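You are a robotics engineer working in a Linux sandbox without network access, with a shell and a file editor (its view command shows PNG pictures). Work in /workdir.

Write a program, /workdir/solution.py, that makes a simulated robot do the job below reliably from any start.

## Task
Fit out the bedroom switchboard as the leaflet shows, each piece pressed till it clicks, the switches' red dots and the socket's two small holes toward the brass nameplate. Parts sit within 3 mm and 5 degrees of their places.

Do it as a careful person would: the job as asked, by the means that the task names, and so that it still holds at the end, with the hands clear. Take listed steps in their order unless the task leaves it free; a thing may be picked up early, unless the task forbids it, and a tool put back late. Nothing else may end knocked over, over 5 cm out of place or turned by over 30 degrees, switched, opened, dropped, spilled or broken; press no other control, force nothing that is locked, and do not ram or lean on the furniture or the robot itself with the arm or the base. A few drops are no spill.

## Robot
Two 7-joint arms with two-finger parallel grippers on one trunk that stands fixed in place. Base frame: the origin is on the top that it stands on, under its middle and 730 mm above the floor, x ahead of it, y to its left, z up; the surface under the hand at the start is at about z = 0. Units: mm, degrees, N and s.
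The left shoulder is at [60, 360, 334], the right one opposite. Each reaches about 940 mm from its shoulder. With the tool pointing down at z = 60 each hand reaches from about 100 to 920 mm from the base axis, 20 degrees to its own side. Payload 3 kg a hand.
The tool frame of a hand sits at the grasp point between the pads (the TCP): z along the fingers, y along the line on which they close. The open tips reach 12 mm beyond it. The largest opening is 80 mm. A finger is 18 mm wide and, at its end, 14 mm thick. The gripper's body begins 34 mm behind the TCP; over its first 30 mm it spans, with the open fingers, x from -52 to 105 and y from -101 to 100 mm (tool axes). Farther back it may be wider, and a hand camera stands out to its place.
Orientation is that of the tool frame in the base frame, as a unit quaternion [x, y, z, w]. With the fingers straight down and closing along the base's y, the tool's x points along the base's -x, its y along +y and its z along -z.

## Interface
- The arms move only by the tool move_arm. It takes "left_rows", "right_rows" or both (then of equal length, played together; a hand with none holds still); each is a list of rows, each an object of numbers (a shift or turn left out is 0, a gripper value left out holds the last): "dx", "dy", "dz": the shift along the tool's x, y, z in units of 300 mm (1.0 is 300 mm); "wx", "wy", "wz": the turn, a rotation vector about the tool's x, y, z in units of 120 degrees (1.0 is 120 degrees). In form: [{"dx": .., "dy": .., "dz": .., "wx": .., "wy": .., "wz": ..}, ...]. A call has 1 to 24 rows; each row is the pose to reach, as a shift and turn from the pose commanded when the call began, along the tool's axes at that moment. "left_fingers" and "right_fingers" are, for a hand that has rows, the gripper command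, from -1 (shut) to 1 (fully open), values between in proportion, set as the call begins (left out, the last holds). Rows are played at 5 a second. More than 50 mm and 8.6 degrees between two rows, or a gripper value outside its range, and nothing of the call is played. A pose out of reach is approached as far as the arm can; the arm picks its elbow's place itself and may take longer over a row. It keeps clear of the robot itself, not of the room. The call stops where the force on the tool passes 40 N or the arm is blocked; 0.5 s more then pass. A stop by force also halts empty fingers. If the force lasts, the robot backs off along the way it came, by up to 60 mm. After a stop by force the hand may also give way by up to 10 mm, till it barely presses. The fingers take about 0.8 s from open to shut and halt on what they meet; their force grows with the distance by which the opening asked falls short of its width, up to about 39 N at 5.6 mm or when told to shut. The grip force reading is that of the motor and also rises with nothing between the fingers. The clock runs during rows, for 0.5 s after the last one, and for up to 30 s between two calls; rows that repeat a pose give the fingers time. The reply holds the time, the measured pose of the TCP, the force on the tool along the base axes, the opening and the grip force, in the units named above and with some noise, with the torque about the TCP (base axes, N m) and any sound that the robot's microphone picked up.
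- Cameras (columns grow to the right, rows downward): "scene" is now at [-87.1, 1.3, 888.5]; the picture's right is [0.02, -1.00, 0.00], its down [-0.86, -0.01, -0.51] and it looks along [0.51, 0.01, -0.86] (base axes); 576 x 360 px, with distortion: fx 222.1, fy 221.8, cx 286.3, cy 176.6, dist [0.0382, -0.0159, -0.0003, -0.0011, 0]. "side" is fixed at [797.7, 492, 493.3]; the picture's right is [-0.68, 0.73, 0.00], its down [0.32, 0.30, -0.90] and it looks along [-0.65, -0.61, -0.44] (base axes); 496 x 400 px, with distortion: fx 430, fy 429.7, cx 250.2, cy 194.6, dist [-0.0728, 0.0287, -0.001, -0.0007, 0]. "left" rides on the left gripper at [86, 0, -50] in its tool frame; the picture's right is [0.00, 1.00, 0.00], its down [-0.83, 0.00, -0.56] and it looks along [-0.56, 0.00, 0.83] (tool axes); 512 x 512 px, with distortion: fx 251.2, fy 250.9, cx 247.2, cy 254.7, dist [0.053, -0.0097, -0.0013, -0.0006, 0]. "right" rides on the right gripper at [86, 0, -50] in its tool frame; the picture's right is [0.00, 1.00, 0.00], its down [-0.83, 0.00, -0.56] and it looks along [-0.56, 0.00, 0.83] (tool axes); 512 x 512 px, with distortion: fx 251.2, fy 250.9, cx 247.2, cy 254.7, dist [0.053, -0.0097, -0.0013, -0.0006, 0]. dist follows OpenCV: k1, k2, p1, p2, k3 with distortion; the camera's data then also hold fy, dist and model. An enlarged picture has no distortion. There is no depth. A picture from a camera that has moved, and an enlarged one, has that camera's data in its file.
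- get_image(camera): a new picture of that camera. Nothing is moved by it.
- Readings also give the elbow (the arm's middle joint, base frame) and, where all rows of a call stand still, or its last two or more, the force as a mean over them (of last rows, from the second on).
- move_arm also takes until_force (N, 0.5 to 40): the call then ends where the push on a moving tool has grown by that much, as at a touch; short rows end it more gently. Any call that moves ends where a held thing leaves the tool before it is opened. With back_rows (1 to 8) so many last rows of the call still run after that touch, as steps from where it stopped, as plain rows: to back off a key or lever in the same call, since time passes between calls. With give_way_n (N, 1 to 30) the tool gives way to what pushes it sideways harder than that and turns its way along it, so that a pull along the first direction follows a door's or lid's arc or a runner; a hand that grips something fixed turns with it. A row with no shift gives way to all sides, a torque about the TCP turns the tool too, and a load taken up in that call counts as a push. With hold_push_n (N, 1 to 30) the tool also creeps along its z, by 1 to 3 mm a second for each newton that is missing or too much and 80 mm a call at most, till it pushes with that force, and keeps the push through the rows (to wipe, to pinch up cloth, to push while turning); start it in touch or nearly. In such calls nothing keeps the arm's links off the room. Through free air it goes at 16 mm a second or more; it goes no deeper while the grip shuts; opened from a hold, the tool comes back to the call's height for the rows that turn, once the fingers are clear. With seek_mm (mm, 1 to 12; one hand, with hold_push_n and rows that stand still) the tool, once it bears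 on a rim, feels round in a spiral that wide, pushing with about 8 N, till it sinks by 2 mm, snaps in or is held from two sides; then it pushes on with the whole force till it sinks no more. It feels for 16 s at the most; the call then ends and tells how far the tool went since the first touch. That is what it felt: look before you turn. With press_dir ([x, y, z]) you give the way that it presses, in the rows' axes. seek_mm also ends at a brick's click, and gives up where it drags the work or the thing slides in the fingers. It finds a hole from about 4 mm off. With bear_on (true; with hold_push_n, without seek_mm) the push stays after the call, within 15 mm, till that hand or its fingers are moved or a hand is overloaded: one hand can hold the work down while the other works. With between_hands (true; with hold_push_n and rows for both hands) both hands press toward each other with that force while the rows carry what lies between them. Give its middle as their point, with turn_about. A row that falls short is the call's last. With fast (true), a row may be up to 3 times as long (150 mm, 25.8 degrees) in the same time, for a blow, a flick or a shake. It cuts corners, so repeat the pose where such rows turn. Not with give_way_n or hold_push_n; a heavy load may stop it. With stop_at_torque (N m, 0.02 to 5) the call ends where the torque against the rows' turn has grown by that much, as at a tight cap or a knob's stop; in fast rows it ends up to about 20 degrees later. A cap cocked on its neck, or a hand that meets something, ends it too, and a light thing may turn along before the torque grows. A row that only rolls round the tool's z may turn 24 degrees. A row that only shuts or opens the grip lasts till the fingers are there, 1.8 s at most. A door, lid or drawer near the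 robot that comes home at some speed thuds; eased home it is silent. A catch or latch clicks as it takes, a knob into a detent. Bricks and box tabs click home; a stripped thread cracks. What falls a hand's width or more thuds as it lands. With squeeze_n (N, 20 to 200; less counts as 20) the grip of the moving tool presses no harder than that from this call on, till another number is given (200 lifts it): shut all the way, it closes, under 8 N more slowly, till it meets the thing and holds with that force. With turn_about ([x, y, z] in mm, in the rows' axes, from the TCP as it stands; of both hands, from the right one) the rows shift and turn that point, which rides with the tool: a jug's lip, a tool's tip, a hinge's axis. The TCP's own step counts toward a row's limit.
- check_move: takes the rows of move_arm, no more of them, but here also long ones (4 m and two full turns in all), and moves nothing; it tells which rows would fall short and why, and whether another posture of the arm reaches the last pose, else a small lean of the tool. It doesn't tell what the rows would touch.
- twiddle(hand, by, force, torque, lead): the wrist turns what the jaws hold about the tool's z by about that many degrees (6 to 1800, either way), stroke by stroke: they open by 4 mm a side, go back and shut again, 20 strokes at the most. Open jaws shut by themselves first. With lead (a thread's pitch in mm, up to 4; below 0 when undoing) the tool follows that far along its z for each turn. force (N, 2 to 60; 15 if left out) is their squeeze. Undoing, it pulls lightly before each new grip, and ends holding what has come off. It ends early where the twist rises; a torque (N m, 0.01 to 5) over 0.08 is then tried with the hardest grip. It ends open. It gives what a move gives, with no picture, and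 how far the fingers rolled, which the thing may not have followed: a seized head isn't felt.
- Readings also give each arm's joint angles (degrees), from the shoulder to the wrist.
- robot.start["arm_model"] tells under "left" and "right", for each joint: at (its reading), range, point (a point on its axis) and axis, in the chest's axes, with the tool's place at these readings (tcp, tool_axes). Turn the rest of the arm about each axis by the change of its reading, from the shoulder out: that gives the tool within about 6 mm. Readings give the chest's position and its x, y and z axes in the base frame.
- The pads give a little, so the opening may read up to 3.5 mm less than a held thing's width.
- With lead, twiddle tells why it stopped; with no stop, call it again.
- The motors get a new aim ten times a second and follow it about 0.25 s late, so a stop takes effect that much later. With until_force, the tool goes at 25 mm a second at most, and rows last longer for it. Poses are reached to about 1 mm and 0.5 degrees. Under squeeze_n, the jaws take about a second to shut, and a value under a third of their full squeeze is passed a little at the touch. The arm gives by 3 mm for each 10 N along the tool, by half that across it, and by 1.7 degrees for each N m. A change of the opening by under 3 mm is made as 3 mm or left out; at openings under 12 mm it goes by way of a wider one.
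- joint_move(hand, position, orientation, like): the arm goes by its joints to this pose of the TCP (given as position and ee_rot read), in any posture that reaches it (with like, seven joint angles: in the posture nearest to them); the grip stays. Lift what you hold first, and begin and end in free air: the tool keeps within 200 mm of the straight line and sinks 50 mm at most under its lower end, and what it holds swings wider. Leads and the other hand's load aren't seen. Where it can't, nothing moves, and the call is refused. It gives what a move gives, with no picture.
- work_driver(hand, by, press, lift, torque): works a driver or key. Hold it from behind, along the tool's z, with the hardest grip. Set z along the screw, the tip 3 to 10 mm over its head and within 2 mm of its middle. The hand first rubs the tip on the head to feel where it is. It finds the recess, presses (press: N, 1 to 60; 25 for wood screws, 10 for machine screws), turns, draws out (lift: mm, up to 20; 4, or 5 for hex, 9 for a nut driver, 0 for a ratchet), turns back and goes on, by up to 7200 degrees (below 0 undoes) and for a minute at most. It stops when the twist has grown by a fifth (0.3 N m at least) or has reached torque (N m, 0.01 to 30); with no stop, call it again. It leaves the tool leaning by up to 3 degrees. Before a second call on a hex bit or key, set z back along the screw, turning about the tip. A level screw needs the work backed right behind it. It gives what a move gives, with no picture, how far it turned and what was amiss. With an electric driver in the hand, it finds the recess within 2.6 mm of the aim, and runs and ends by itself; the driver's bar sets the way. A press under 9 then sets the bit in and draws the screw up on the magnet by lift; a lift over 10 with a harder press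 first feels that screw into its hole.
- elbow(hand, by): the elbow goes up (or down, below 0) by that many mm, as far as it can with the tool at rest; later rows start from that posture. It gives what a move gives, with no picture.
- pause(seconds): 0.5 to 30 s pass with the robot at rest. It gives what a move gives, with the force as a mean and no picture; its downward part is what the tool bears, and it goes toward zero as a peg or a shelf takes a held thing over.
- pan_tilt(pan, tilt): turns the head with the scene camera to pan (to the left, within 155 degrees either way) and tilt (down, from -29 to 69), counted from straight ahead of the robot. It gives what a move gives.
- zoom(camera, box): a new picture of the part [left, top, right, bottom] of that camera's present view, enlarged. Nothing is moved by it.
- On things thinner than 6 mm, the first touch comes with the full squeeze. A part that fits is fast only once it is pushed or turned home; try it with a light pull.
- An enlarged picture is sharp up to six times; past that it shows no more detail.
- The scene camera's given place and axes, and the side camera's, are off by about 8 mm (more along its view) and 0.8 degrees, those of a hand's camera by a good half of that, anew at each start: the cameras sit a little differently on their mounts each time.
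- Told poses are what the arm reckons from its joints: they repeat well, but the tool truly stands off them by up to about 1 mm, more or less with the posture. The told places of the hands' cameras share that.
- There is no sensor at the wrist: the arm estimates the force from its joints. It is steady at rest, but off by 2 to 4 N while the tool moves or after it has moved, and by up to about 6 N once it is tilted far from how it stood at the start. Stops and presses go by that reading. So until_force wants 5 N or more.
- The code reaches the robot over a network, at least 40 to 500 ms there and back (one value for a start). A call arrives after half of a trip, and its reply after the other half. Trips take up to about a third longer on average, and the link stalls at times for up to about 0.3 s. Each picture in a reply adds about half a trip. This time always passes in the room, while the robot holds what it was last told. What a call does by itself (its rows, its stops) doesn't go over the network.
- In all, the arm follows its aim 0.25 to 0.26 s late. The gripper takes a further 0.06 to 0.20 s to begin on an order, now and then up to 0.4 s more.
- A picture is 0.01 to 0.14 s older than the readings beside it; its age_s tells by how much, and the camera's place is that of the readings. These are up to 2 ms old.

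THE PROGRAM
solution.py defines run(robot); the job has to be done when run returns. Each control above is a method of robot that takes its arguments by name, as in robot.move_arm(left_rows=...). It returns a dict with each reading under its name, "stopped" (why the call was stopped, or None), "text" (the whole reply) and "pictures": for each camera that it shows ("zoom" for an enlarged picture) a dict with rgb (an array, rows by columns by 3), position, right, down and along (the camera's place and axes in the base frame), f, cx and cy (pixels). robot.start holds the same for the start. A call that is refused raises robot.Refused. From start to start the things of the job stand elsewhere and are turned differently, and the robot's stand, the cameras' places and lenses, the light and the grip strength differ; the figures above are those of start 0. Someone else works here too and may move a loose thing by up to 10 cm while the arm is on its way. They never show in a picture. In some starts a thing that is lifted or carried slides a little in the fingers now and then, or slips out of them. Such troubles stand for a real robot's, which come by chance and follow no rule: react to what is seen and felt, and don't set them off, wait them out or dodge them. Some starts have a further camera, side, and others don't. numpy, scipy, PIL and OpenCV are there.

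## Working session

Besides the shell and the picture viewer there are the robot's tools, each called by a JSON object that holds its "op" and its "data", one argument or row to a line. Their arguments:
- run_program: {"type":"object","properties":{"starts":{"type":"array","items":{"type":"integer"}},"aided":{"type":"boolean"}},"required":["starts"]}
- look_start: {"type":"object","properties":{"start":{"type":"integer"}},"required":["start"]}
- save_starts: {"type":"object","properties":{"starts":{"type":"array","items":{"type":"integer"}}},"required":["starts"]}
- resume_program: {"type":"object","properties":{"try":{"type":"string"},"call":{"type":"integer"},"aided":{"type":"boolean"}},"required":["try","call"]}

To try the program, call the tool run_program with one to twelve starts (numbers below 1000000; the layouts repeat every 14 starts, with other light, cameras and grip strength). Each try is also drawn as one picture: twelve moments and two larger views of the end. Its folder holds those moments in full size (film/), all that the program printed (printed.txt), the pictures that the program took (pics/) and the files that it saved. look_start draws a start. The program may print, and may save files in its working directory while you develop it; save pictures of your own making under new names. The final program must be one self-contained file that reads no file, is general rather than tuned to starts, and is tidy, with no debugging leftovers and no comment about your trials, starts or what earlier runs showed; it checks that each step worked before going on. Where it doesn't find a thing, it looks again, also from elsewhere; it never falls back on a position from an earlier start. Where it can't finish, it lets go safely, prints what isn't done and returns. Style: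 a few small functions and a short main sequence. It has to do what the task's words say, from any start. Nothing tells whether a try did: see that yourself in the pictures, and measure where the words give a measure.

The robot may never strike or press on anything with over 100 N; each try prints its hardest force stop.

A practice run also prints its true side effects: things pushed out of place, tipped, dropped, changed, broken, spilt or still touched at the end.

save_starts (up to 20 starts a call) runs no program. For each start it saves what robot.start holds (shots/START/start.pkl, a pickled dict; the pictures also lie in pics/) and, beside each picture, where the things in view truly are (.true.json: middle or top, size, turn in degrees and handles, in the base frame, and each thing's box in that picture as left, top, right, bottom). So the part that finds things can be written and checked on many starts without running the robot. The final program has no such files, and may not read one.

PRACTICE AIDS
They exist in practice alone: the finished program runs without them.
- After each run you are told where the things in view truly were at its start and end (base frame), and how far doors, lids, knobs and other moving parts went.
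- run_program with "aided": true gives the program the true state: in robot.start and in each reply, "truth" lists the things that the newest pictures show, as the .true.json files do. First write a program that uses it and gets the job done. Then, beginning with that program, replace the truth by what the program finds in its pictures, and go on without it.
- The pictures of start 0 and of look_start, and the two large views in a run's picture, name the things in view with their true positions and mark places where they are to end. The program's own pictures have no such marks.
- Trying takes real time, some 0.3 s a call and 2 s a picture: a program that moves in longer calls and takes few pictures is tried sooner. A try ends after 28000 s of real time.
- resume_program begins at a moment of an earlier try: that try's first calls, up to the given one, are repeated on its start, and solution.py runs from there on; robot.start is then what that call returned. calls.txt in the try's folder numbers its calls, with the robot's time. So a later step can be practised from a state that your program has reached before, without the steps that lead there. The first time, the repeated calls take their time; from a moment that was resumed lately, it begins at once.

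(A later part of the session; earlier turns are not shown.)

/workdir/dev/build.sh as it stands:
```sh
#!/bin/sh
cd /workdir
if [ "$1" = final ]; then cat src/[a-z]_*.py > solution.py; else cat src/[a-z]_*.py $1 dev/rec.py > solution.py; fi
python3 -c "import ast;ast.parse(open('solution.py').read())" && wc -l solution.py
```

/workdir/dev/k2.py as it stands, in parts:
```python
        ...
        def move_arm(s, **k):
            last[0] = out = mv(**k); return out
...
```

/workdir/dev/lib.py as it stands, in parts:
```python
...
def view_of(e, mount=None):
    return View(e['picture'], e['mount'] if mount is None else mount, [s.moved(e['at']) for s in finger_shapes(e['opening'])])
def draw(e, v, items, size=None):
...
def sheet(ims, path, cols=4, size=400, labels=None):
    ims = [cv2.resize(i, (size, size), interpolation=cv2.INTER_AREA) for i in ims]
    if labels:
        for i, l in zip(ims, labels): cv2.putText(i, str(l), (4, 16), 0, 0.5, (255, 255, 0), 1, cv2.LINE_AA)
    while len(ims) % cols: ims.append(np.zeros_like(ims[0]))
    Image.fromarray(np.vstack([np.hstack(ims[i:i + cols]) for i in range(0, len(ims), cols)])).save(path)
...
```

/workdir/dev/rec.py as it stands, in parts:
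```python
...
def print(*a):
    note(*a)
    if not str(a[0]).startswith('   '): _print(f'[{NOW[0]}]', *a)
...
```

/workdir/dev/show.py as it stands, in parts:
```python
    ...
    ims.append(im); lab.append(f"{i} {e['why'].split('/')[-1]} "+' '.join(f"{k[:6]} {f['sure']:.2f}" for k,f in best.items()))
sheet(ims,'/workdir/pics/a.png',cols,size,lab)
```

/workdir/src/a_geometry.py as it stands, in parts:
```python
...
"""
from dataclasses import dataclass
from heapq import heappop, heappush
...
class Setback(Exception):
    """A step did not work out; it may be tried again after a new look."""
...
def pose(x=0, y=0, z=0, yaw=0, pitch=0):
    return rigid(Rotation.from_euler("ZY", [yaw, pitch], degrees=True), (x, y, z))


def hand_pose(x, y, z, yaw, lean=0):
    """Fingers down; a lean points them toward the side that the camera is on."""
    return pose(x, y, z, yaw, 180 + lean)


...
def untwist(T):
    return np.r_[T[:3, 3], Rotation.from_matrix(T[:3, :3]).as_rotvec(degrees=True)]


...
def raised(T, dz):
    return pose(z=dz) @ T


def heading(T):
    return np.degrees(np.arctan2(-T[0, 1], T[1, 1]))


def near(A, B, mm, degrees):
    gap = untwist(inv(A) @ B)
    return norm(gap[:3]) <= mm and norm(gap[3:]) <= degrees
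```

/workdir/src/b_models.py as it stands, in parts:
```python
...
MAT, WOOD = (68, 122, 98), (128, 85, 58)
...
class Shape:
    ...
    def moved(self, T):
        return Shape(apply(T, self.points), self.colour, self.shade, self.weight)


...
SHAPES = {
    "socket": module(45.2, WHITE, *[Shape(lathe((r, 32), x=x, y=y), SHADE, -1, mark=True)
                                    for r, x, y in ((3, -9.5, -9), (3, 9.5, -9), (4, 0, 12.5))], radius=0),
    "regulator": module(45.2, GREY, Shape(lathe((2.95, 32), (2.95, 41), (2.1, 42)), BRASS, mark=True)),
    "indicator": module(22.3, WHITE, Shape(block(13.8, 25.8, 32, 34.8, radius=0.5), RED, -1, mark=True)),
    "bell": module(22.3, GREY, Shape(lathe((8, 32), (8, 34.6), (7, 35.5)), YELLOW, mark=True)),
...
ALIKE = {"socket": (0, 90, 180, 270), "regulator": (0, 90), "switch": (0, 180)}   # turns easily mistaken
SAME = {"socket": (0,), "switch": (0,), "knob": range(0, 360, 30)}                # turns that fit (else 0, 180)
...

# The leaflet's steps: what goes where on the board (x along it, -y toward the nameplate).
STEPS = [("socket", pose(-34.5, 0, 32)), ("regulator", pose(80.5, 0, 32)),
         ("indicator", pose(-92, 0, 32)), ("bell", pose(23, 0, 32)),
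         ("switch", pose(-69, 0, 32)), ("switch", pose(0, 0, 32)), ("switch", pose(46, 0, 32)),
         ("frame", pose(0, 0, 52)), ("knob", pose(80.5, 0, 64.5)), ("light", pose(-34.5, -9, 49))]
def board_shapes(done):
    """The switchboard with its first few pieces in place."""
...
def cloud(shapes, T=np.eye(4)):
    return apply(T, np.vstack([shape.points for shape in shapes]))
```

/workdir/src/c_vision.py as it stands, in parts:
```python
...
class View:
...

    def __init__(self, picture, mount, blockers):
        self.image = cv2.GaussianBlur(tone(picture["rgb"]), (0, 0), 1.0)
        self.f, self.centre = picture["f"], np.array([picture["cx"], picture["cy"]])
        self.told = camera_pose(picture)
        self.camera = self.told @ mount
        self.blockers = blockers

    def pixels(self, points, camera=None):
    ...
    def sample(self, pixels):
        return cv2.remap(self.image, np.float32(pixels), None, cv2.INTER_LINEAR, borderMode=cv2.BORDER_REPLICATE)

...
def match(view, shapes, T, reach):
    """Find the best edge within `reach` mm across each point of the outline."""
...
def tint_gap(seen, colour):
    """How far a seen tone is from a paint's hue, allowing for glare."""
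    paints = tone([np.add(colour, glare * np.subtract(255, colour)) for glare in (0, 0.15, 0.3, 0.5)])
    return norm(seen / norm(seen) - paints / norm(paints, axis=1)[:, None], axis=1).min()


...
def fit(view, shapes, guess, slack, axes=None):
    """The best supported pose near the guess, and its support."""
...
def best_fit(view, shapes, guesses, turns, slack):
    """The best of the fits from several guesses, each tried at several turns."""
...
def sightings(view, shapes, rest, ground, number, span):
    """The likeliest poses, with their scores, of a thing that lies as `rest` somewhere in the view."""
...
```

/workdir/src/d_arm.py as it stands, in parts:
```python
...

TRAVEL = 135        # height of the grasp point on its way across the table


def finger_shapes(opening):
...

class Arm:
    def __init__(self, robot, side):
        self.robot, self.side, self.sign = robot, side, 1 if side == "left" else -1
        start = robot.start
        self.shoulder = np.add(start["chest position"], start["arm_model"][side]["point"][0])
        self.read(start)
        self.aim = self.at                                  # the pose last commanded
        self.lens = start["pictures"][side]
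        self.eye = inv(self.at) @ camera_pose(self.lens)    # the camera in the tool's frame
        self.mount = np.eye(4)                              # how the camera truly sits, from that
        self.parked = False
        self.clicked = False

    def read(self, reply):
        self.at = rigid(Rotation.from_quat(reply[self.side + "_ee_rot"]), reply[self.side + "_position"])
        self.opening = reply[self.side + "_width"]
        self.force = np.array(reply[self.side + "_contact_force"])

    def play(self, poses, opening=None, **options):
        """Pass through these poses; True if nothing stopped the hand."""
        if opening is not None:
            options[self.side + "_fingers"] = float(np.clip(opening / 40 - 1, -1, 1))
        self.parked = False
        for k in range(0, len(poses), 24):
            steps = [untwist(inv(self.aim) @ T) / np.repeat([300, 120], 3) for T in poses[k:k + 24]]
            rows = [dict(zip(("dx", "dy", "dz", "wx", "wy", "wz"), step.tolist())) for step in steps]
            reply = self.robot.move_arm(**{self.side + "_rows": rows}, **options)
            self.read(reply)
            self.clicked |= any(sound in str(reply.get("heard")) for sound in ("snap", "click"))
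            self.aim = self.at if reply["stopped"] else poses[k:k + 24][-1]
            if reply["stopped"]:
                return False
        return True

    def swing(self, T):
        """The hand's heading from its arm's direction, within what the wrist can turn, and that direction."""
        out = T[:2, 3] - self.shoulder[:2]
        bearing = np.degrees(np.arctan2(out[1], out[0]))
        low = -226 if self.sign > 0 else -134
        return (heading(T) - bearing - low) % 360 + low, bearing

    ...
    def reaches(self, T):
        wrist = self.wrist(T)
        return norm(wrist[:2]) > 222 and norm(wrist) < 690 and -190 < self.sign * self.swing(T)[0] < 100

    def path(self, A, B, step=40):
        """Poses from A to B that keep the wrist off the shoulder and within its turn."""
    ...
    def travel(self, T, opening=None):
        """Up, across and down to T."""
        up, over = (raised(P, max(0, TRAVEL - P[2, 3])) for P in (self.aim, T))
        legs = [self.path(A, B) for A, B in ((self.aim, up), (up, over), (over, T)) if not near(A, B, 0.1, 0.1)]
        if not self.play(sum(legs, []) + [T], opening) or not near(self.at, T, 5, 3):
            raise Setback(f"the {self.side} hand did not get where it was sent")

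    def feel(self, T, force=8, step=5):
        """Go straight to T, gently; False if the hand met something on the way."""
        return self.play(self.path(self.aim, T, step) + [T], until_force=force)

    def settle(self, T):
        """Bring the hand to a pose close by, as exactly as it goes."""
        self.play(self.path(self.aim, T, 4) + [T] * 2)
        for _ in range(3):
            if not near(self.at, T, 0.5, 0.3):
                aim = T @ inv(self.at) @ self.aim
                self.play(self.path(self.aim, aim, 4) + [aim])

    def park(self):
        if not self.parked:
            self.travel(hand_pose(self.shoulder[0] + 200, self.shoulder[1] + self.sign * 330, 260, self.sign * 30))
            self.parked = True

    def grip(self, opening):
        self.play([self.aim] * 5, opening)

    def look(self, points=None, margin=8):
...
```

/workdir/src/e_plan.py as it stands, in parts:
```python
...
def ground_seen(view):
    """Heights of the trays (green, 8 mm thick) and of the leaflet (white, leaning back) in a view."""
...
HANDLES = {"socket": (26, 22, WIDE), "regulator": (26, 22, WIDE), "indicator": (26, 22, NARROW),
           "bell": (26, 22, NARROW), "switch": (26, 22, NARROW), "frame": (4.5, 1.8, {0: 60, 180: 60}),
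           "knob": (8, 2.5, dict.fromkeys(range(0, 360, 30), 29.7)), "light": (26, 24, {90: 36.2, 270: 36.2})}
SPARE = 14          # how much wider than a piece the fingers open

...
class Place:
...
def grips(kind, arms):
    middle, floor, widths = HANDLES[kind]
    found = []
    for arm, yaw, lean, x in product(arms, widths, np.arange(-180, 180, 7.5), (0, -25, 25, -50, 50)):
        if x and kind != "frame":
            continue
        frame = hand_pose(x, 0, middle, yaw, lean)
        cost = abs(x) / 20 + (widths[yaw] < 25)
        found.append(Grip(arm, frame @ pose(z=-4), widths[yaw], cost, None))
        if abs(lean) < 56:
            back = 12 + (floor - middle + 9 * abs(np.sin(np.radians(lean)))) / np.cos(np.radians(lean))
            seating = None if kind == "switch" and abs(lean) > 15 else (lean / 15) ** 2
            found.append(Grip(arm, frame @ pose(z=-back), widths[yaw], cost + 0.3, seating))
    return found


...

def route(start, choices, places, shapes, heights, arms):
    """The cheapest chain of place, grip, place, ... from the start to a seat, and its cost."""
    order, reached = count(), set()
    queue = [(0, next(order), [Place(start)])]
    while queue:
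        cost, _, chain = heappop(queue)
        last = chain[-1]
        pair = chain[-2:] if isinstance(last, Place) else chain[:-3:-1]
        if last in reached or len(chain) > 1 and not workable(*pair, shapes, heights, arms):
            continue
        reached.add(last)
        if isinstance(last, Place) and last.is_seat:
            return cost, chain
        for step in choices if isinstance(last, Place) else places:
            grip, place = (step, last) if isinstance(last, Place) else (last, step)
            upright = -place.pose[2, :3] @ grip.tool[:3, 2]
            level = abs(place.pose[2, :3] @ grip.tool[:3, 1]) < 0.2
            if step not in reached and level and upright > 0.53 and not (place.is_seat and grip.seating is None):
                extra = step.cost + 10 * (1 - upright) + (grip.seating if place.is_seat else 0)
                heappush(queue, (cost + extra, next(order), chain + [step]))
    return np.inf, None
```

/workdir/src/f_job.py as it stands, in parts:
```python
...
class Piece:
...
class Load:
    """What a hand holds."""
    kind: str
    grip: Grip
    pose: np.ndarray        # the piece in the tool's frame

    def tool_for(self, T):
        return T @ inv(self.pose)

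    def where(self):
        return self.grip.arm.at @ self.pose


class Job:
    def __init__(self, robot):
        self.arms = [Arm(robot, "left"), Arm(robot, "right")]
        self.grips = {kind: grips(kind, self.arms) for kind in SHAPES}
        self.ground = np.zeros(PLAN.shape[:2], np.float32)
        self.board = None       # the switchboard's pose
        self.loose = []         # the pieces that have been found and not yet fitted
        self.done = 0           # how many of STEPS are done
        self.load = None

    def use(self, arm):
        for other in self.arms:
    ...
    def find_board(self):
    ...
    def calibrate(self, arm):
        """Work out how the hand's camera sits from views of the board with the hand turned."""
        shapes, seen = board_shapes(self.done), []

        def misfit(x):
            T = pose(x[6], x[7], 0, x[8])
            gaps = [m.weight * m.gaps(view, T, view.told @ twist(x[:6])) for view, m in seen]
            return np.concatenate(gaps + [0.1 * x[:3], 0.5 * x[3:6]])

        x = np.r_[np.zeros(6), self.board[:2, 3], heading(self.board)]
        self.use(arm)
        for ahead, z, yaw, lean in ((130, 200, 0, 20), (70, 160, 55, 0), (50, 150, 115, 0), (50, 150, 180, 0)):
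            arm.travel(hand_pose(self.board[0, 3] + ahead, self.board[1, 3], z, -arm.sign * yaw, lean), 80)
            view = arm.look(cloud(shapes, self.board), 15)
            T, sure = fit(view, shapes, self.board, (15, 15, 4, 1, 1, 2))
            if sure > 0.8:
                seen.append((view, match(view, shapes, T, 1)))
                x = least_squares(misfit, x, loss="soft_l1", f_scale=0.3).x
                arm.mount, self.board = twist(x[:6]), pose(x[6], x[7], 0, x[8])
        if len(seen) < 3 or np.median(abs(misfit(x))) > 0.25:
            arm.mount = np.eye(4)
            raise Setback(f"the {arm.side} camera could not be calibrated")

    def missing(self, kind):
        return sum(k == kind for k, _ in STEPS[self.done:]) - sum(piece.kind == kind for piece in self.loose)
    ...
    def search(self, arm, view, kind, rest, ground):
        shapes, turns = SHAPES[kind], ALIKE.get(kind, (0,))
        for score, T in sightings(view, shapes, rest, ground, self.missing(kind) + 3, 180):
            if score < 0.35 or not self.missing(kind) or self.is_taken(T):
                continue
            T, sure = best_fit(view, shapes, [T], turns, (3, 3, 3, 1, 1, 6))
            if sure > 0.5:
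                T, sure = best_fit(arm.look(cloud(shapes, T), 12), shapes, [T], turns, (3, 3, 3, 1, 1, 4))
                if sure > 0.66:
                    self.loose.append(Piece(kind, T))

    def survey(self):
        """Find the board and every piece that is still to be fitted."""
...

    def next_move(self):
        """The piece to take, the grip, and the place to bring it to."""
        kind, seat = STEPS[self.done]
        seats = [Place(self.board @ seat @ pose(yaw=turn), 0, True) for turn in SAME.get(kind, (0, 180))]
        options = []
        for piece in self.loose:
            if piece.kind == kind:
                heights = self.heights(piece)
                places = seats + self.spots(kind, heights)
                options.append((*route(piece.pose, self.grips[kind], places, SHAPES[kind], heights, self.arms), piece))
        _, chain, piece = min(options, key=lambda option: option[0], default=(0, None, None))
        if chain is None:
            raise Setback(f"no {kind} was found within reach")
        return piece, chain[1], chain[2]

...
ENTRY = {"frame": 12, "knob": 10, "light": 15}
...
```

```bash
cd /workdir && python3 - <<'E'
import re
def sub(path, old, new, n=1):
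    s=open(path).read(); assert s.count(old)>=1, (path, old); open(path,'w').write(s.replace(old,new,n))
A='src/d_arm.py'
sub(A,'''        self.parked = False
        self.clicked = False
''','''        self.fingers = 1.0                                  # the gripper command
        self.parked = self.clicked = self.calibrated = False
''')
sub(A,'''        if opening is not None:
            options[self.side + "_fingers"] = float(np.clip(opening / 40 - 1, -1, 1))
        self.parked = False
''','''        if opening is not None:
            self.fingers = float(np.clip(opening / 40 - 1, -1, 1))
        self.parked = False
''')
sub(A,'''            reply = self.robot.move_arm(**{self.side + "_rows": rows}, **options)
''','''            reply = self.robot.move_arm(**{self.side + "_rows": rows, self.side + "_fingers": self.fingers}, **options)
''')
sub(A,'''            self.aim = self.at if reply["stopped"] else poses[k:k + 24][-1]
            if reply["stopped"]:
                return False
        return True
''','''            if reply["stopped"] or self.side + " hand out of reach" in reply["text"]:
                self.aim = self.at
                return False
            self.aim = poses[k:k + 24][-1]
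        return True
''')
sub(A,'''        wrist = self.wrist(T)
        return norm(wrist[:2]) > 222 and norm(wrist) < 690 and -190 < self.sign * self.swing(T)[0] < 100
''','''        """Is the pose within reach, short of where the fingers point along the forearm?"""
        wrist = self.wrist(T)
        far = norm(wrist[:2])
        outward = np.degrees(np.arcsin(T[:2, 2] @ wrist[:2] / far))
        return (far > 222 and norm(wrist) < 690 and outward < max(2, 0.13 * (far - 330))
                and -190 < self.sign * self.swing(T)[0] < 100)
''')
sub(A,'''        """Up, across and down to T."""
        up, over = (raised(P, max(0, TRAVEL - P[2, 3])) for P in (self.aim, T))
        legs = [self.path(A, B) for A, B in ((self.aim, up), (up, over), (over, T)) if not near(A, B, 0.1, 0.1)]
''','''        """Up, across with the fingers straight down, and down to T."""
        up, over = (raised(P, max(0, TRAVEL - P[2, 3])) for P in (self.aim, T))
        stops = [self.aim, up, upright(up), upright(over), over, T]
        legs = [self.path(A, B) for A, B in zip(stops, stops[1:]) if not near(A, B, 1, 1)]
''')
sub(A,'''class Arm:''','''def upright(T):
    """The hand swung to point straight down from where its wrist is at T."""
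    shift = -207 * T[:2, 2]
    return hand_pose(*T[:2, 3] + shift, max(T[2, 3], TRAVEL + 0.6 * norm(shift)), heading(T))


class Arm:''')
sub(A,'''        if not self.parked:
            self.travel(hand_pose(self.shoulder[0] + 200, self.shoulder[1] + self.sign * 330, 260, self.sign * 30))
            self.parked = True

    def grip(self, opening):
        self.play([self.aim] * 5, opening)
''','''        """Out to the side; by the joints if the arm has got into a posture that it can't leave otherwise."""
        if self.parked:
            return
        T = hand_pose(self.shoulder[0] + 200, self.shoulder[1] + self.sign * 330, 260, self.sign * 30)
        try:
            self.travel(T)
        except Setback:
            self.play(self.path(self.aim, raised(self.aim, 300 - self.aim[2, 3])))
            self.read(self.robot.joint_move(hand=self.side, position=T[:3, 3].tolist(), like=PARKED,
                                            orientation=Rotation.from_matrix(T[:3, :3]).as_quat().tolist()))
            self.aim = self.at
        self.parked = True

    def grip(self, opening):
        """Open the fingers that wide, or shut them on something."""
        if not any(self.play([self.aim] * 5, opening) and self.opening > opening - 3 for _ in range(3)):
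            raise Setback(f"the {self.side} fingers are hindered")
''')
sub(A,'''TRAVEL = 135        # height of the grasp point on its way across the table
''','''TRAVEL = 135                            # height of the grasp point on its way across the table
PARKED = [-59, -22, 0, 154, 0, 49, -29]  # joint angles of an arm that waits at its side
''')

P='src/e_plan.py'
sub(P,'''SPARE = 14 ''','''# The cost of holding a piece off its middle, toward the camera: that is how an end of the frame comes into view.
SHIFTS = {"frame": {28: 0, 50: 2, 0: 4}, "socket": {0: 0, 12: 3, -12: 3}, "regulator": {0: 0, 12: 3, -12: 3}}
SPARE = 14 ''')
sub(P,'''    for arm, yaw, lean, x in product(arms, widths, np.arange(-180, 180, 7.5), (0, -25, 25, -50, 50)):
        if x and kind != "frame":
            continue
        frame = hand_pose(x, 0, middle, yaw, lean)
        cost = abs(x) / 20 + (widths[yaw] < 25)
''','''    for arm, yaw, lean, shift in product(arms, widths, np.arange(-180, 180, 7.5), shifts):
        frame = pose(yaw=yaw) @ hand_pose(-shift, 0, middle, 0, lean)
        cost = shifts[shift] + (widths[yaw] < 25)
''')
sub(P,'''    middle, floor, widths = HANDLES[kind]
''','''    (middle, floor, widths), shifts = HANDLES[kind], SHIFTS.get(kind, {0: 0})
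''')
sub(P,'''def route(start, choices, places, shapes, heights, arms):
    """The cheapest chain of place, grip, place, ... from the start to a seat, and its cost."""''','''def route(start, goals, stopovers, choices, shapes, heights, arms):
    """The cheapest chain of place, grip, place, ... from the start to a goal, and its cost."""''')
sub(P,'''        if isinstance(last, Place) and last.is_seat:
            return cost, chain
        for step in choices if isinstance(last, Place) else places:''','''        if last in goals:
            return cost, chain
        for step in choices if isinstance(last, Place) else goals + stopovers:''')
sub(P,'''            upright = -place.pose[2, :3] @ grip.tool[:3, 2]''','''            steep = -place.pose[2, :3] @ grip.tool[:3, 2]''')
sub(P,'level and upright > 0.53','level and steep > 0.53')
sub(P,'10 * (1 - upright)','10 * (1 - steep)')

B='src/b_models.py'
sub(B,'''
# The leaflet's steps''','''ENTRY = {"frame": 12, "knob": 10, "light": 15}                                    # how deep they go in (else 20)

# The leaflet's steps''')

J='src/f_job.py'
s=open(J).read()
head=s[:s.index('    def next_move(self):')]
head=head.replace('''    pose: np.ndarray        # the piece in the tool's frame
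''','''    pose: np.ndarray        # the piece in the tool's frame
    origin: np.ndarray      # where it was taken from
''')
head=head.replace('''            raise Setback(f"the {arm.side} camera could not be calibrated")
''','''            raise Setback(f"the {arm.side} camera could not be calibrated")
        arm.calibrated = True
''')
head=head.replace('''            T, sure = best_fit(view, shapes, [T], turns, (3, 3, 3, 1, 1, 6))
''','''            slides = sorted(range(-36, 37, 6), key=abs) if kind == "frame" else [0]
            T, sure = best_fit(view, shapes, [T @ pose(x) for x in slides], turns, (3, 3, 3, 1, 1, 6))
''')
head=head.replace('''        self.loose = []
        self.ground = ground_seen(self.find_board())
''','''        for arm in self.arms[::-1]:
            if not arm.calibrated:
                self.find_board()
                self.calibrate(arm)
        self.loose = []
        self.ground = ground_seen(self.find_board())
        if self.unlatched:
            self.loose.append(self.unlatched)
''')
head=head.replace('''        self.load = None

    def use''','''        self.load = None        # what a hand holds
        self.unlatched = None   # a piece that lies in its seat and has not clicked

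    def use''')
tail='''    def plan(self, piece, goals=None):
        """The cost and the first move of bringing a piece to a goal, or just well away from where it lies."""
        heights = self.heights(piece)
        spots = self.spots(piece.kind, heights)
        goals = goals or [spot for spot in spots if norm((spot.pose - piece.pose)[:2, 3]) > 150]
        cost, chain = route(piece.pose, goals, spots, self.grips[piece.kind], SHAPES[piece.kind], heights, self.arms)
        return cost, chain and (piece, chain[1], chain[2])

    def next_move(self):
        """The piece to take, the grip, and the place to bring it to."""
        kind, seat = STEPS[self.done]
        seats = [Place(self.board @ seat @ pose(yaw=turn), 0, True) for turn in SAME.get(kind, (0, 180))]
        wanted = [self.unlatched] if self.unlatched else [piece for piece in self.loose if piece.kind == kind]
        if not wanted:
            raise Setback(f"no {kind} was found")
        _, move = min((self.plan(piece, seats) for piece in wanted), key=lambda option: option[0])
        gaps = {other: min(norm((other.pose - piece.pose)[:2, 3]) for piece in wanted) for other in self.loose}
        for neighbour in sorted(gaps, key=gaps.get):
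            if move is None and 0 < gaps[neighbour] < 110:
                _, move = self.plan(neighbour)
        if move is None:
            raise Setback(f"no hand can get at the {kind}")
        return move

    def advance(self):
        """Make one move; a grip that fails is less likely to be chosen again."""
        piece, grip, place = self.next_move()
        try:
            if self.pick(piece, grip):
                (self.insert if place.is_seat else self.set_down)(place.pose)
        except Setback:
            for other in self.grips[piece.kind]:
                other.cost += 1.5 * (other.arm is grip.arm and near(other.tool, grip.tool, 10, 20))
            raise

    # ------------------------------------------------------------ handling

    def pick(self, piece, grip):
        """Take the piece up; False if it lies so differently that the move has to be planned anew."""
        arm, shapes, planned = self.use(grip.arm), SHAPES[piece.kind], piece.pose
        self.unlatched = None
        arm.travel(raised(piece.pose @ grip.tool, 65), grip.width + SPARE)
        for height, slack in ((65, (6, 6, 4, 0.5, 0.5, 4)), (7, (2, 2, 3, 0.5, 0.5, 2))):
            if height < 65 and not arm.feel(raised(piece.pose @ grip.tool, height)):
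                raise Setback(f"the hand met something on its way down to the {piece.kind}")
            view = self.look(arm, cloud(shapes, piece.pose), 12)
            piece.pose, sure = best_fit(view, shapes, [piece.pose], ALIKE.get(piece.kind, (0,)), slack)
            if sure < 0.6:
                raise Setback(f"the {piece.kind} is not where it was")
            if not near(piece.pose, planned, 15, 15):
                return False
        if not arm.feel(piece.pose @ grip.tool):
            raise Setback(f"the hand met something beside the {piece.kind}")
        if not near(arm.at, piece.pose @ grip.tool, 1, 1):
            arm.settle(piece.pose @ grip.tool)
        held = inv(arm.at) @ piece.pose
        self.load = Load(piece.kind, grip, pose(y=-(held @ grip.tool)[1, 3]) @ held, piece.pose)
        self.loose.remove(piece)
        arm.grip(0)
        self.check_load(self.look(arm, cloud(shapes, piece.pose), 10), (1, 1, 1, 1, 0.5, 2))
        return True

    def look(self, arm, points, margin):
        """A close view, in which the switchboard hides what lies behind it."""
        view = arm.look(points, margin)
        view.blockers += [shape.moved(self.board) for shape in board_shapes(self.done)]
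        return view

    def check_load(self, view, slack=(1, 0.3, 1, 0.3, 1, 0.3)):
        """See how the piece sits in the fingers now."""
        load, arm = self.load, self.load.grip.arm
        if abs(arm.opening + 1 - load.grip.width) > 4:
            raise Setback(f"the {load.kind} is not between the fingers")
        T, sure = fit(view, SHAPES[load.kind], load.where(), slack, arm.at)
        if sure < 0.8:
            slid, surer = fit(view, SHAPES[load.kind], load.where(), (10, 0.5, 10, 0.5, 10, 0.5), arm.at)
            if surer > sure + 0.1:
                T, sure = slid, surer
        if sure < 0.5:
            raise Setback(f"the {load.kind} does not sit in the fingers as it should")
        load.pose = inv(arm.at) @ T

    def check_board(self, view, seat, shapes, slack):
        """See where the switchboard is now, past these shapes; gives the seat's pose."""
        view = copy(view)
        view.blockers = view.fingers + shapes
        T, sure = fit(view, board_shapes(self.done), self.board, slack, self.board @ seat)
        if sure < 0.6:
            raise Setback("the switchboard is not where it was")
        self.board = T
        return T @ seat

    def release(self):
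        arm = self.load.grip.arm
        arm.grip(min(max(arm.opening, self.load.grip.width) + SPARE, 80))
        self.load = None
        arm.play(arm.path(arm.aim, raised(arm.aim, 45), 12))

    def set_down(self, T):
        load, arm = self.load, self.load.grip.arm
        arm.travel(load.tool_for(raised(T, 20)))
        load.origin = T
        self.check_load(arm.look(cloud(SHAPES[load.kind], load.where()), 10))
        if arm.feel(load.tool_for(raised(T, 4))):
            arm.feel(load.tool_for(raised(T, -4)), 6, 1.5)
        self.loose.append(Piece(load.kind, T))
        self.release()

    def line_up(self, seat, slack):
        """One picture of the held piece and the board below it; gives the seat's pose."""
        load, held = self.load, SHAPES[self.load.kind]
        view = self.look(load.grip.arm, np.vstack([cloud(held, load.where()), cloud(held, self.board @ seat)]), 22)
        self.check_load(view)
        return self.check_board(view, seat, [shape.moved(load.where()) for shape in held], slack)

    def insert(self, T):
        load, arm = self.load, self.load.grip.arm
        seat, entry = inv(self.board) @ T, ENTRY.get(load.kind, 20)
        if near(load.where(), T, entry - 3, 4):
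            return self.press(seat)
        arm.travel(load.tool_for(raised(T, 90 - T[2, 3])))
        T = self.line_up(seat, (5, 5, 2, 0.3, 0.3, 1.5))
        for _ in range(4):
            arm.play(arm.path(arm.aim, load.tool_for(raised(T, max(entry + 5, load.where()[2, 3] - T[2, 3]))), 5))
            arm.feel(load.tool_for(raised(T, entry + 4)))
            T = self.line_up(seat, (2, 2, 1, 0.3, 0.3, 1))
            arm.settle(load.tool_for(raised(T, entry + 2)))
            print('   entry', untwist(inv(T) @ load.where()))
            arm.feel(raised(arm.aim, -entry - 2), 10, 2)
            print('   in', untwist(inv(T) @ load.where()))
            if arm.clicked or load.where()[2, 3] - T[2, 3] < entry - 3:
                return self.press(seat)
        raise Setback(f"the {load.kind} would not go in")

    def press(self, seat):
        """Push till the piece clicks, let go, and see that it sits."""
        load, arm, shapes = self.load, self.load.grip.arm, SHAPES[self.load.kind]
        T, free = self.board @ seat, True
        while free and not arm.clicked and (arm.aim @ load.pose)[2, 3] > T[2, 3] - 18:
            free = arm.play([raised(arm.aim, -dz) for dz in (1, 2, 2)])
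            print('   press', round(load.where()[2, 3] - T[2, 3], 1), arm.force, arm.clicked)
        if free and not arm.clicked and arm.force[2] < 10:
            raise Setback(f"the {load.kind} met no seat")
        arm.play([raised(arm.aim, max(0, (arm.at - arm.aim)[2, 3]))])
        load.origin = load.where()
        self.release()
        view = self.look(arm, cloud(shapes, T), 25)
        T = self.check_board(view, seat, [shape.moved(T) for shape in shapes], (2, 2, 1, 0.3, 0.3, 1))
        seen, sure = fit(view, shapes, T, (1, 1, 3, 1, 1, 1))
        print('   seated', untwist(inv(T) @ seen), sure)
        if not (sure > 0.6 and near(seen, T, 3, 4) and (arm.clicked or near(seen, T, 1, 2))):
            self.unlatched = Piece(load.kind, seen) if sure > 0.6 else None
            raise Setback(f"the {load.kind} did not click home")
        self.done += 1

    def let_go(self):
        """Put back whatever a hand still holds, and take both hands aside."""
        load = self.load
        if load is not None:
            arm = load.grip.arm
            if arm.opening > 5 and not near(load.where(), load.origin, 5, 5):
                arm.travel(load.tool_for(raised(load.origin, 25)))
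                arm.feel(load.tool_for(raised(load.origin, -15)), 6, 2)
            self.release()
        for arm in self.arms:
            arm.park()


def run(robot):
    job = Job(robot)
    for arm in job.arms:
        arm.play(arm.path(arm.aim, raised(arm.aim, 50)))
    for _ in range(5):
        try:
            job.let_go()
            job.survey()
            while job.done < len(STEPS):
                job.advance()
            break
        except (Setback, robot.Refused) as setback:
            print(f"Setback: {setback}.")
    job.let_go()
    print("Done:", job.done)
'''
open(J,'w').write(head+tail)
sub(J,'''        self.unlatched = None
        arm.travel(raised(piece''','''        self.unlatched, arm.clicked = None, False
        arm.travel(raised(piece''')
sub('src/c_vision.py','''    def __init__(self, picture, mount, blockers):''','''    def __init__(self, picture, mount, fingers):''')
sub('src/c_vision.py','''        self.blockers = blockers
''','''        self.fingers, self.blockers = fingers, list(fingers)
''')
sub('src/a_geometry.py','from dataclasses','from copy import copy\nfrom dataclasses')
E
python3 dev/plan_test.py
```

```text
0 n=10: soc:R-0/-0>-1 reg:L-90/-0>-91 ind:L-90/-0>-91 bel~:R90/-0>89 bel:L-91/-0>-91 swi:L-90/-0>-91 swi~:R90/-0>-1 swi:L-1/-0>-91 swi~:Rn-180/-15>179 swi:L-91/-0>-91 fra:L-176/-0x28>-91 kno:R-26/30>59 lig:R4/-0>-1 2s
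1 n=10: soc:R95/-0>77 reg:R5/-0>-13 ind:L-85/7>-103 bel~:Rn-175/-30>167 bel:L-103/-0>-103 swi:L-85/-0>-103 swi~:Rn-175/-15>167 swi:R77/-0>-103 swi~:Ln5/45>-13 swi:L-103/-0>-103 fra:L11/-0x-28>-103 kno:L-169/-0>-133 lig:L11/-0>-13 2s
2 n=10: soc:R-2/-0>-9 reg:R-2/-0>-9 ind:R88/-0>81 bel~:Rn178/-30>171 bel:L-99/-0>-99 swi:L-92/-0>-99 swi~:Rn178/-15>-9 swi:L-99/-0>-99 swi~:Ln-2/45>-9 swi:L-99/-0>-99 fra:L-3/-0x-28>-99 kno:L-33/-0>111 lig:R-3/-0>-9 2s
3 n=10: soc:R1/-0>11 reg:L-89/7>-79 ind:L-89/-0>-79 bel~:R91/-0>-169 bel:L11/-0>-79 swi:L-89/-0>-79 swi~:R91/-0>11 swi:L11/-0>-79 swi~:Rn-179/-23>-169 swi:L-79/-0>-79 fra:L-172/-0x28>101 kno:R-22/22>71 lig:R8/-0>11 2s
4 n=10: soc:R-0/-0>-1 reg:L-0/7>-1 ind:L-90/-0>-91 bel~:Rn-180/-7>179 bel:L-91/-0>-91 swi:L-90/-0>-91 swi~:R90/-0>-1 swi:L-1/-0>-91 swi~:Rn-180/-30>179 swi:L-91/-0>-91 fra:L178/-0x28>-91 kno:R-32/30>59 lig:R-2/-0>-1 2s
5 n=10: soc:R4/-0>-0 reg:L-86/7>-90 ind:L-86/-0>-90 bel~:R94/-0>90 bel:L-90/-0>-90 swi:L-86/-0>-90 swi~:R94/-0>0 swi:L0/-0>-90 swi~:Ln4/45>-0 swi:L-90/-0>-90 fra:L172/-0x28>-90 kno:R-38/30>60 lig:R-8/-0>-0 2s
6 n=10: soc:R9/7>10 reg:L-81/-0>-80 ind:L-81/-0>-80 bel:L-81/22>-80 swi:L-81/-0>-80 swi:L-81/7>100 swi~:L-81/45>10 swi:L-170/-0>100 fra:R8/30x-21>100 kno:R-82/30>70 lig:R8/7>10 1s
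7 n=10: soc:R-0/-0>9 reg:L-90/-0>-81 ind:L-90/-0>-81 bel~:R90/-0>99 bel:L-81/-0>-81 swi:L-90/-0>-81 swi~:R90/-0>9 swi:L9/-0>-81 swi~:Rn-180/-15>-171 swi:L-81/-0>-81 fra:L175/-0x28>99 kno:R-5/30>69 lig:R-5/-0>9 2s
8 n=10: soc:R-1/-0>1 reg:L-91/15>-89 ind:L-91/-0>-89 bel~:Rn179/-15>-179 bel:L-89/-0>-89 swi:L-91/-0>-89 swi~:R89/-0>1 swi:L1/-0>-89 swi~:Rn179/-30>-179 swi:L-89/-0>-89 fra:L-15/-0x-28>-89 kno:R-15/30>61 lig:R-15/-0>1 2s
9 n=10: soc:R-0/-0>-3 reg:L-90/-0>-93 ind:L-90/-0>-93 bel~:R90/-0>87 bel:L-93/-0>-93 swi:L-90/-0>-93 swi~:R90/-0>-3 swi:L-3/-0>-93 swi~:Rn-180/-15>177 swi:L-93/-0>-93 fra:L-178/-0x28>-93 kno:R-28/30>57 lig:R2/-0>-3 3s
10 n=10: soc:R-172/-0>179 reg:R8/-7>179 ind:R98/-0>89 bel~:Ln8/45>-1 bel:L-91/-0>-91 swi:L-82/-0>-91 swi~:R98/-0>179 swi:L179/-0>-91 swi~:Ln8/52>-1 swi:L-91/-0>-91 fra:L-8/-0x-28>-91 kno:L172/-0>-121 lig:R-8/-0>-1 2s
11 n=10: soc:R-4/-0>-2 reg:L-4/15>-2 ind:L-94/-0>-92 bel~:Rn176/-15>178 bel:L-92/-0>-92 swi:L-94/-0>-92 swi~:R86/-0>-2 swi:L-2/-0>-92 swi~:Rn176/-30>178 swi:L-92/-0>-92 fra:L-171/-0x28>-92 kno:R-51/30>58 lig:R9/-0>-2 2s
12 n=10: soc:R-2/-0>-5 reg:R-2/-0>-5 ind:R88/-0>85 bel~:Rn178/-30>175 bel:L-95/-0>-95 swi:L-92/-0>-95 swi~:Rn178/-7>-5 swi:L-95/-0>-95 swi~:Ln-2/45>-5 swi:L-95/-0>-95 fra:L-6/-0x-28>-95 kno:L174/-7>115 lig:L-6/-0>-5 2s
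13 n=10: soc:R94/-0>79 reg:R4/-0>-11 ind:L-86/7>-101 bel~:Rn-176/-30>169 bel:L-101/-0>-101 swi:L-86/-0>-101 swi~:Rn-176/-15>-11 swi:L-101/-0>-101 swi~:Ln4/45>-11 swi:L-101/-0>-101 fra:L1/-0x-28>-101 kno:L-179/-0>-131 lig:L1/-0>-11 2s
```

```bash
cd /workdir && python3 - <<'E'
exec(open('/workdir/dev/lib.py').read())
for r in ('010_start0','010_start1','010_start6','010_start10'):
    L=load(r); n=0
    for i,e in enumerate(L):
        fs=[f for f in e['fits'] if f['name']=='frame']
        if fs and e['side']=='right' and 'lookout' in e['why'] and n<1:
            n+=1; v=view_of(e); t0=time.time()
            for score,T in sightings(v,SHAPES['frame'],pose(z=16),MAT,4,180):
                T2,sure=best_fit(v,SHAPES['frame'],[T@pose(x) for x in sorted(range(-36,37,6),key=abs)],(0,),(3,3,3,1,1,6))
                print(r,i,round(score,2),T[:3,3],round(heading(T)),'->',T2[:3,3],round(heading(T2),1),round(sure,2),round(time.time()-t0,1))
E
cat > dev/mkresume.py <<'E'
"""python3 dev/mkresume.py RUN CALL : writes dev/resume.py, which restores the job's state at that next_move."""
import pickle, sys, base64, zlib, numpy as np
ERR, SN = pickle.load(open(f'/workdir/runs/{sys.argv[1]}/state.pkl', 'rb'))
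print([(s['call'], s['done']) for s in SN])
s = dict(next(s for s in SN if s['call'] == int(sys.argv[2])))
for a in s['arms']: a['lens'] = dict(a['lens'], rgb=np.zeros_like(a['lens']['rgb']))
blob = base64.b64encode(zlib.compress(pickle.dumps(s))).decode()
open('/workdir/dev/resume.py', 'w').write(f'''
import pickle, base64, zlib
_S = pickle.loads(zlib.decompress(base64.b64decode("{blob}")))
_a, _j, _s, _l = Arm.__init__, Job.__init__, Job.survey, Job.let_go
_first = [False, False]
def _ai(self, robot, side):
    if 'arm_model' in robot.start: return _a(self, robot, side)
    self.__dict__.update(dict(fingers=0.5, calibrated=True)); self.__dict__.update(_S['arms'][side == 'right']); self.robot = robot
def _jj(self, robot):
    _j(self, robot)
    if 'arm_model' not in robot.start:
        self.done, self.board, self.ground = _S['done'], _S['board'], np.float32(_S['ground'])
        self.loose = [Piece(k, T) for k, T in _S['loose']]
        _first[:] = [{sys.argv[3] if len(sys.argv) > 3 else True}] * 2
def _ss(self):
    if _first[0]: _first[0] = False
    else: _s(self)
def _ll(self):
    if _first[1]: _first[1] = False
    else: _l(self)
Arm.__init__, Job.__init__, Job.survey, Job.let_go = _ai, _jj, _ss, _ll
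''')
E
python3 dev/mkresume.py 010_start0 313 False && dev/build.sh dev/resume.py
```

```text
010_start0 19 0.49 [ 279.75 -316.4    16.  ] 8 -> [ 304.18 -314.58   15.37] 5.1 0.8 2.7
010_start0 19 0.44 [ 322.3  -309.65   16.  ] 12 -> [ 304.85 -314.51   15.79] 5.2 0.8 3.3
010_start0 19 0.36 [ 240.07 -318.48   16.  ] 8 -> [ 261.95 -318.36   15.84] 5.0 0.57 3.9
010_start0 19 0.32 [ 276.36 -373.06   16.  ] 0 -> [ 307.1  -374.71   14.84] 5.2 0.36 4.4
010_start1 20 0.49 [ 293.05 -242.42   16.  ] 12 -> [ 319.17 -236.62   15.7 ] 10.5 0.61 2.8
010_start1 20 0.46 [ 336.27 -238.23   16.  ] 12 -> [ 319.53 -241.96   16.14] 7.9 0.51 3.3
010_start1 20 0.39 [ 730.75 -236.44   16.  ] 88 -> [ 731.54 -196.68   16.41] 90.2 0.38 3.9
010_start1 20 0.38 [ 256.74 -250.19   16.  ] 12 -> [ 286.94 -245.4    16.49] 7.5 0.4 4.5
010_start6 19 0.46 [ 289.43 -395.96   16.  ] 4 -> [ 298.83 -396.03   15.78] 8.6 0.84 2.8
010_start6 19 0.41 [ 332.55 -392.47   16.  ] 4 -> [ 299.31 -395.92   16.48] 8.6 0.9 3.3
010_start6 19 0.32 [ 466.84 -440.59   16.  ] 96 -> [ 471.43 -476.3    17.57] 94.1 0.45 3.9
010_start6 19 0.3 [ 449.72 -294.75   16.  ] 96 -> [ 450.33 -289.32   16.44] 93.2 0.39 4.4
010_start10 18 0.46 [ 308.2  -254.08   16.  ] 172 -> [ 332.24 -255.04   16.16] 172.2 0.63 2.7
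010_start10 18 0.45 [ 364.21 -262.62   16.  ] 172 -> [ 331.96 -261.62   16.  ] 172.2 0.73 3.3
010_start10 18 0.36 [ 298.25 -433.46   16.  ] 168 -> [ 315.28 -428.24   14.85] 171.9 0.22 3.8
010_start10 18 0.34 [ 343.45 -439.99   16.  ] 168 -> [ 344.15 -431.8    14.21] 172.0 0.23 4.3
[(61, 0), (81, 1), (113, 2), (143, 3), (162, 3), (194, 4), (222, 5), (237, 5), (262, 6), (282, 6), (313, 7), (345, 7), (373, 7), (402, 7)]
1103 solution.py
```

```bash
cd /workdir && cat > /tmp/f.py <<'E'
exec(open('/workdir/dev/lib.py').read())
TR={'010_start0':(306,-314,4),'010_start1':(317,-238,11),'010_start6':(299,-395,8),'010_start10':(334,-254,-8)}
def parts(view,shapes,T):
    m = match(view, shapes, T, 1.5)
    good = (m.weight > 0) & (abs(m.gaps(view, T)) < max(0.5, 1.2 / m.scale))
    inner = view.sample((m.edges - max(2, 1.3 * m.scale) * m.normals)[None])[0]
    return round(m.scale,1),round(good.mean(),2),[(round(good[m.owner==k].mean()+.2,2),round(1.6-5*tint_gap(np.median(inner[m.owner==k],axis=0),s.colour),2)) for k,s in enumerate(shapes) if (m.owner==k).sum()>=8]
ims=[];lab=[]
for r,(x,y,a) in TR.items():
    L=load(r); n=0
    for i,e in enumerate(L):
        fs=[f for f in e['fits'] if f['name']=='frame']
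        if fs and n<5:
            v=view_of(e)
            T,sure=best_fit(v,SHAPES['frame'],[pose(x+dx,y+dy,16,a) for dx in (0,-2,2) for dy in (0,-2,2)],(0,),(3,3,3,1,1,2))
            if sure==0: continue
            n+=1
            print(r,i,e['side'],e['why'][7:],T[:3,3],round(heading(T),1),round(sure,2),str(parts(v,SHAPES['frame'],T)).replace('np.float64',''))
            if 'search' in e['why'] and len(ims)<4 and (not lab or lab[-1]!=r): ims.append(draw(e,v,[(SHAPES['frame'],T)],900)); lab.append(r)
sheet(ims,'/workdir/pics/a.png',2,900,lab)
E
python3 /tmp/f.py
```

```text
010_start0 19 right lookout [ 304.36 -314.6    15.49] 5.1 0.8 ((0.9), (0.86), [((1.04), np.float32(1.49)), ((0.8), np.float32(1.58)), ((1.12), np.float32(1.53)), ((1.08), np.float32(1.56))])
010_start0 20 right search [ 304.23 -314.39   15.06] 5.1 0.82 ((1.7), (0.82), [((1.2), np.float32(1.46)), ((1.12), np.float32(1.45)), ((1.11), np.float32(1.56)), ((0.87), np.float32(1.55))])
010_start0 23 left lookout [ 305.27 -315.15   14.74] 3.9 0.89 ((0.8), (0.89), [((0.89), np.float32(1.48)), ((1.14), np.float32(1.33))])
010_start0 25 right lookout [ 304.39 -314.53   15.6 ] 5.1 0.8 ((0.9), (0.85), [((1.04), np.float32(1.5)), ((0.8), np.float32(1.59)), ((1.09), np.float32(1.53)), ((1.08), np.float32(1.57))])
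010_start0 26 right search [ 304.2 -314.2   15.1] 5.1 0.83 ((1.7), (0.83), [((1.2), np.float32(1.46)), ((1.12), np.float32(1.49)), ((1.1), np.float32(1.57)), ((0.89), np.float32(1.55))])
010_start1 20 right lookout [ 318.72 -238.14   15.27] 10.8 0.6 ((0.9), (0.6), [((1.06), np.float32(1.42)), ((0.8), np.float32(1.53)), ((0.68), np.float32(1.43)), ((0.85), np.float32(1.47))])
010_start1 23 left lookout [ 319.02 -238.29   15.06] 11.4 0.82 ((0.9), (0.82), [((1.2), np.float32(1.39)), ((1.08), np.float32(1.43)), ((1.13), np.float32(1.43)), ((0.89), np.float32(1.44))])
010_start1 24 left search [ 318.01 -237.84   14.71] 11.4 0.94 ((1.8), (0.94), [((1.2), np.float32(1.42)), ((1.15), np.float32(1.52)), ((1.15), np.float32(1.51))])
010_start1 26 right lookout [ 318.38 -236.93   15.3 ] 11.3 0.61 ((0.9), (0.61), [((1.06), np.float32(1.43)), ((0.73), np.float32(1.55)), ((0.78), np.float32(1.43)), ((0.76), np.float32(1.47))])
010_start1 29 right lookout [ 320.35 -237.62   15.58] 10.7 0.87 ((0.9), (0.87), [((1.0), np.float32(1.49)), ((1.1), np.float32(1.58)), ((1.08), np.float32(1.46))])
010_start6 19 right lookout [ 298.65 -396.1    15.57] 8.6 0.84 ((0.9), (0.84), [((1.2), np.float32(1.51)), ((1.2), np.float32(1.45)), ((0.89), np.float32(1.57)), ((1.12), np.float32(1.54))])
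010_start6 20 right search [ 298.88 -395.72   14.81] 8.5 0.79 ((1.7), (0.79), [((1.2), np.float32(1.54)), ((0.82), np.float32(1.44)), ((0.87), np.float32(1.53)), ((1.1), np.float32(1.53))])
010_start6 21 right search [ 298.77 -395.71   14.83] 8.6 0.77 ((1.8), (0.77), [((0.83), np.float32(1.45)), ((0.82), np.float32(1.52)), ((1.17), np.float32(1.52))])
010_start6 26 right lookout [ 299.12 -395.91   16.2 ] 8.6 0.86 ((0.9), (0.86), [((1.09), np.float32(1.52)), ((1.2), np.float32(1.46)), ((0.97), np.float32(1.58)), ((1.12), np.float32(1.53))])
010_start6 27 right search [ 298.8  -395.84   14.68] 8.6 0.78 ((1.7), (0.78), [((1.17), np.float32(1.53)), ((0.82), np.float32(1.46)), ((0.85), np.float32(1.53)), ((1.11), np.float32(1.53))])
010_start10 18 right lookout [ 332.36 -254.06   15.72] -8.3 0.66 ((0.9), (0.66), [((0.79), np.float32(1.55)), ((1.13), np.float32(1.53)), ((0.91), np.float32(1.52)), ((0.76), np.float32(1.45))])
010_start10 21 left lookout [ 336.29 -254.45   14.91] -7.9 0.87 ((0.9), (0.87), [((1.2), np.float32(1.52)), ((0.89), np.float32(1.57)), ((1.08), np.float32(1.49)), ((1.06), np.float32(1.5))])
010_start10 22 left search [ 336.63 -253.84   15.18] -8.1 0.89 ((1.9), (0.89), [((1.1), np.float32(1.45)), ((1.14), np.float32(1.55)), ((1.07), np.float32(1.47)), ((1.1), np.float32(1.45))])
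010_start10 24 right lookout [ 332.82 -253.87   15.98] -8.4 0.66 ((0.8), (0.66), [((0.79), np.float32(1.5)), ((1.13), np.float32(1.53)), ((0.93), np.float32(1.53)), ((0.74), np.float32(1.44))])
010_start10 25 right search [ 332.38 -254.15   15.3 ] -7.8 0.87 ((1.8), (0.87), [((1.2), np.float32(1.53)), ((1.2), np.float32(1.19)), ((1.08), np.float32(1.52)), ((1.0), np.float32(1.48))])
```

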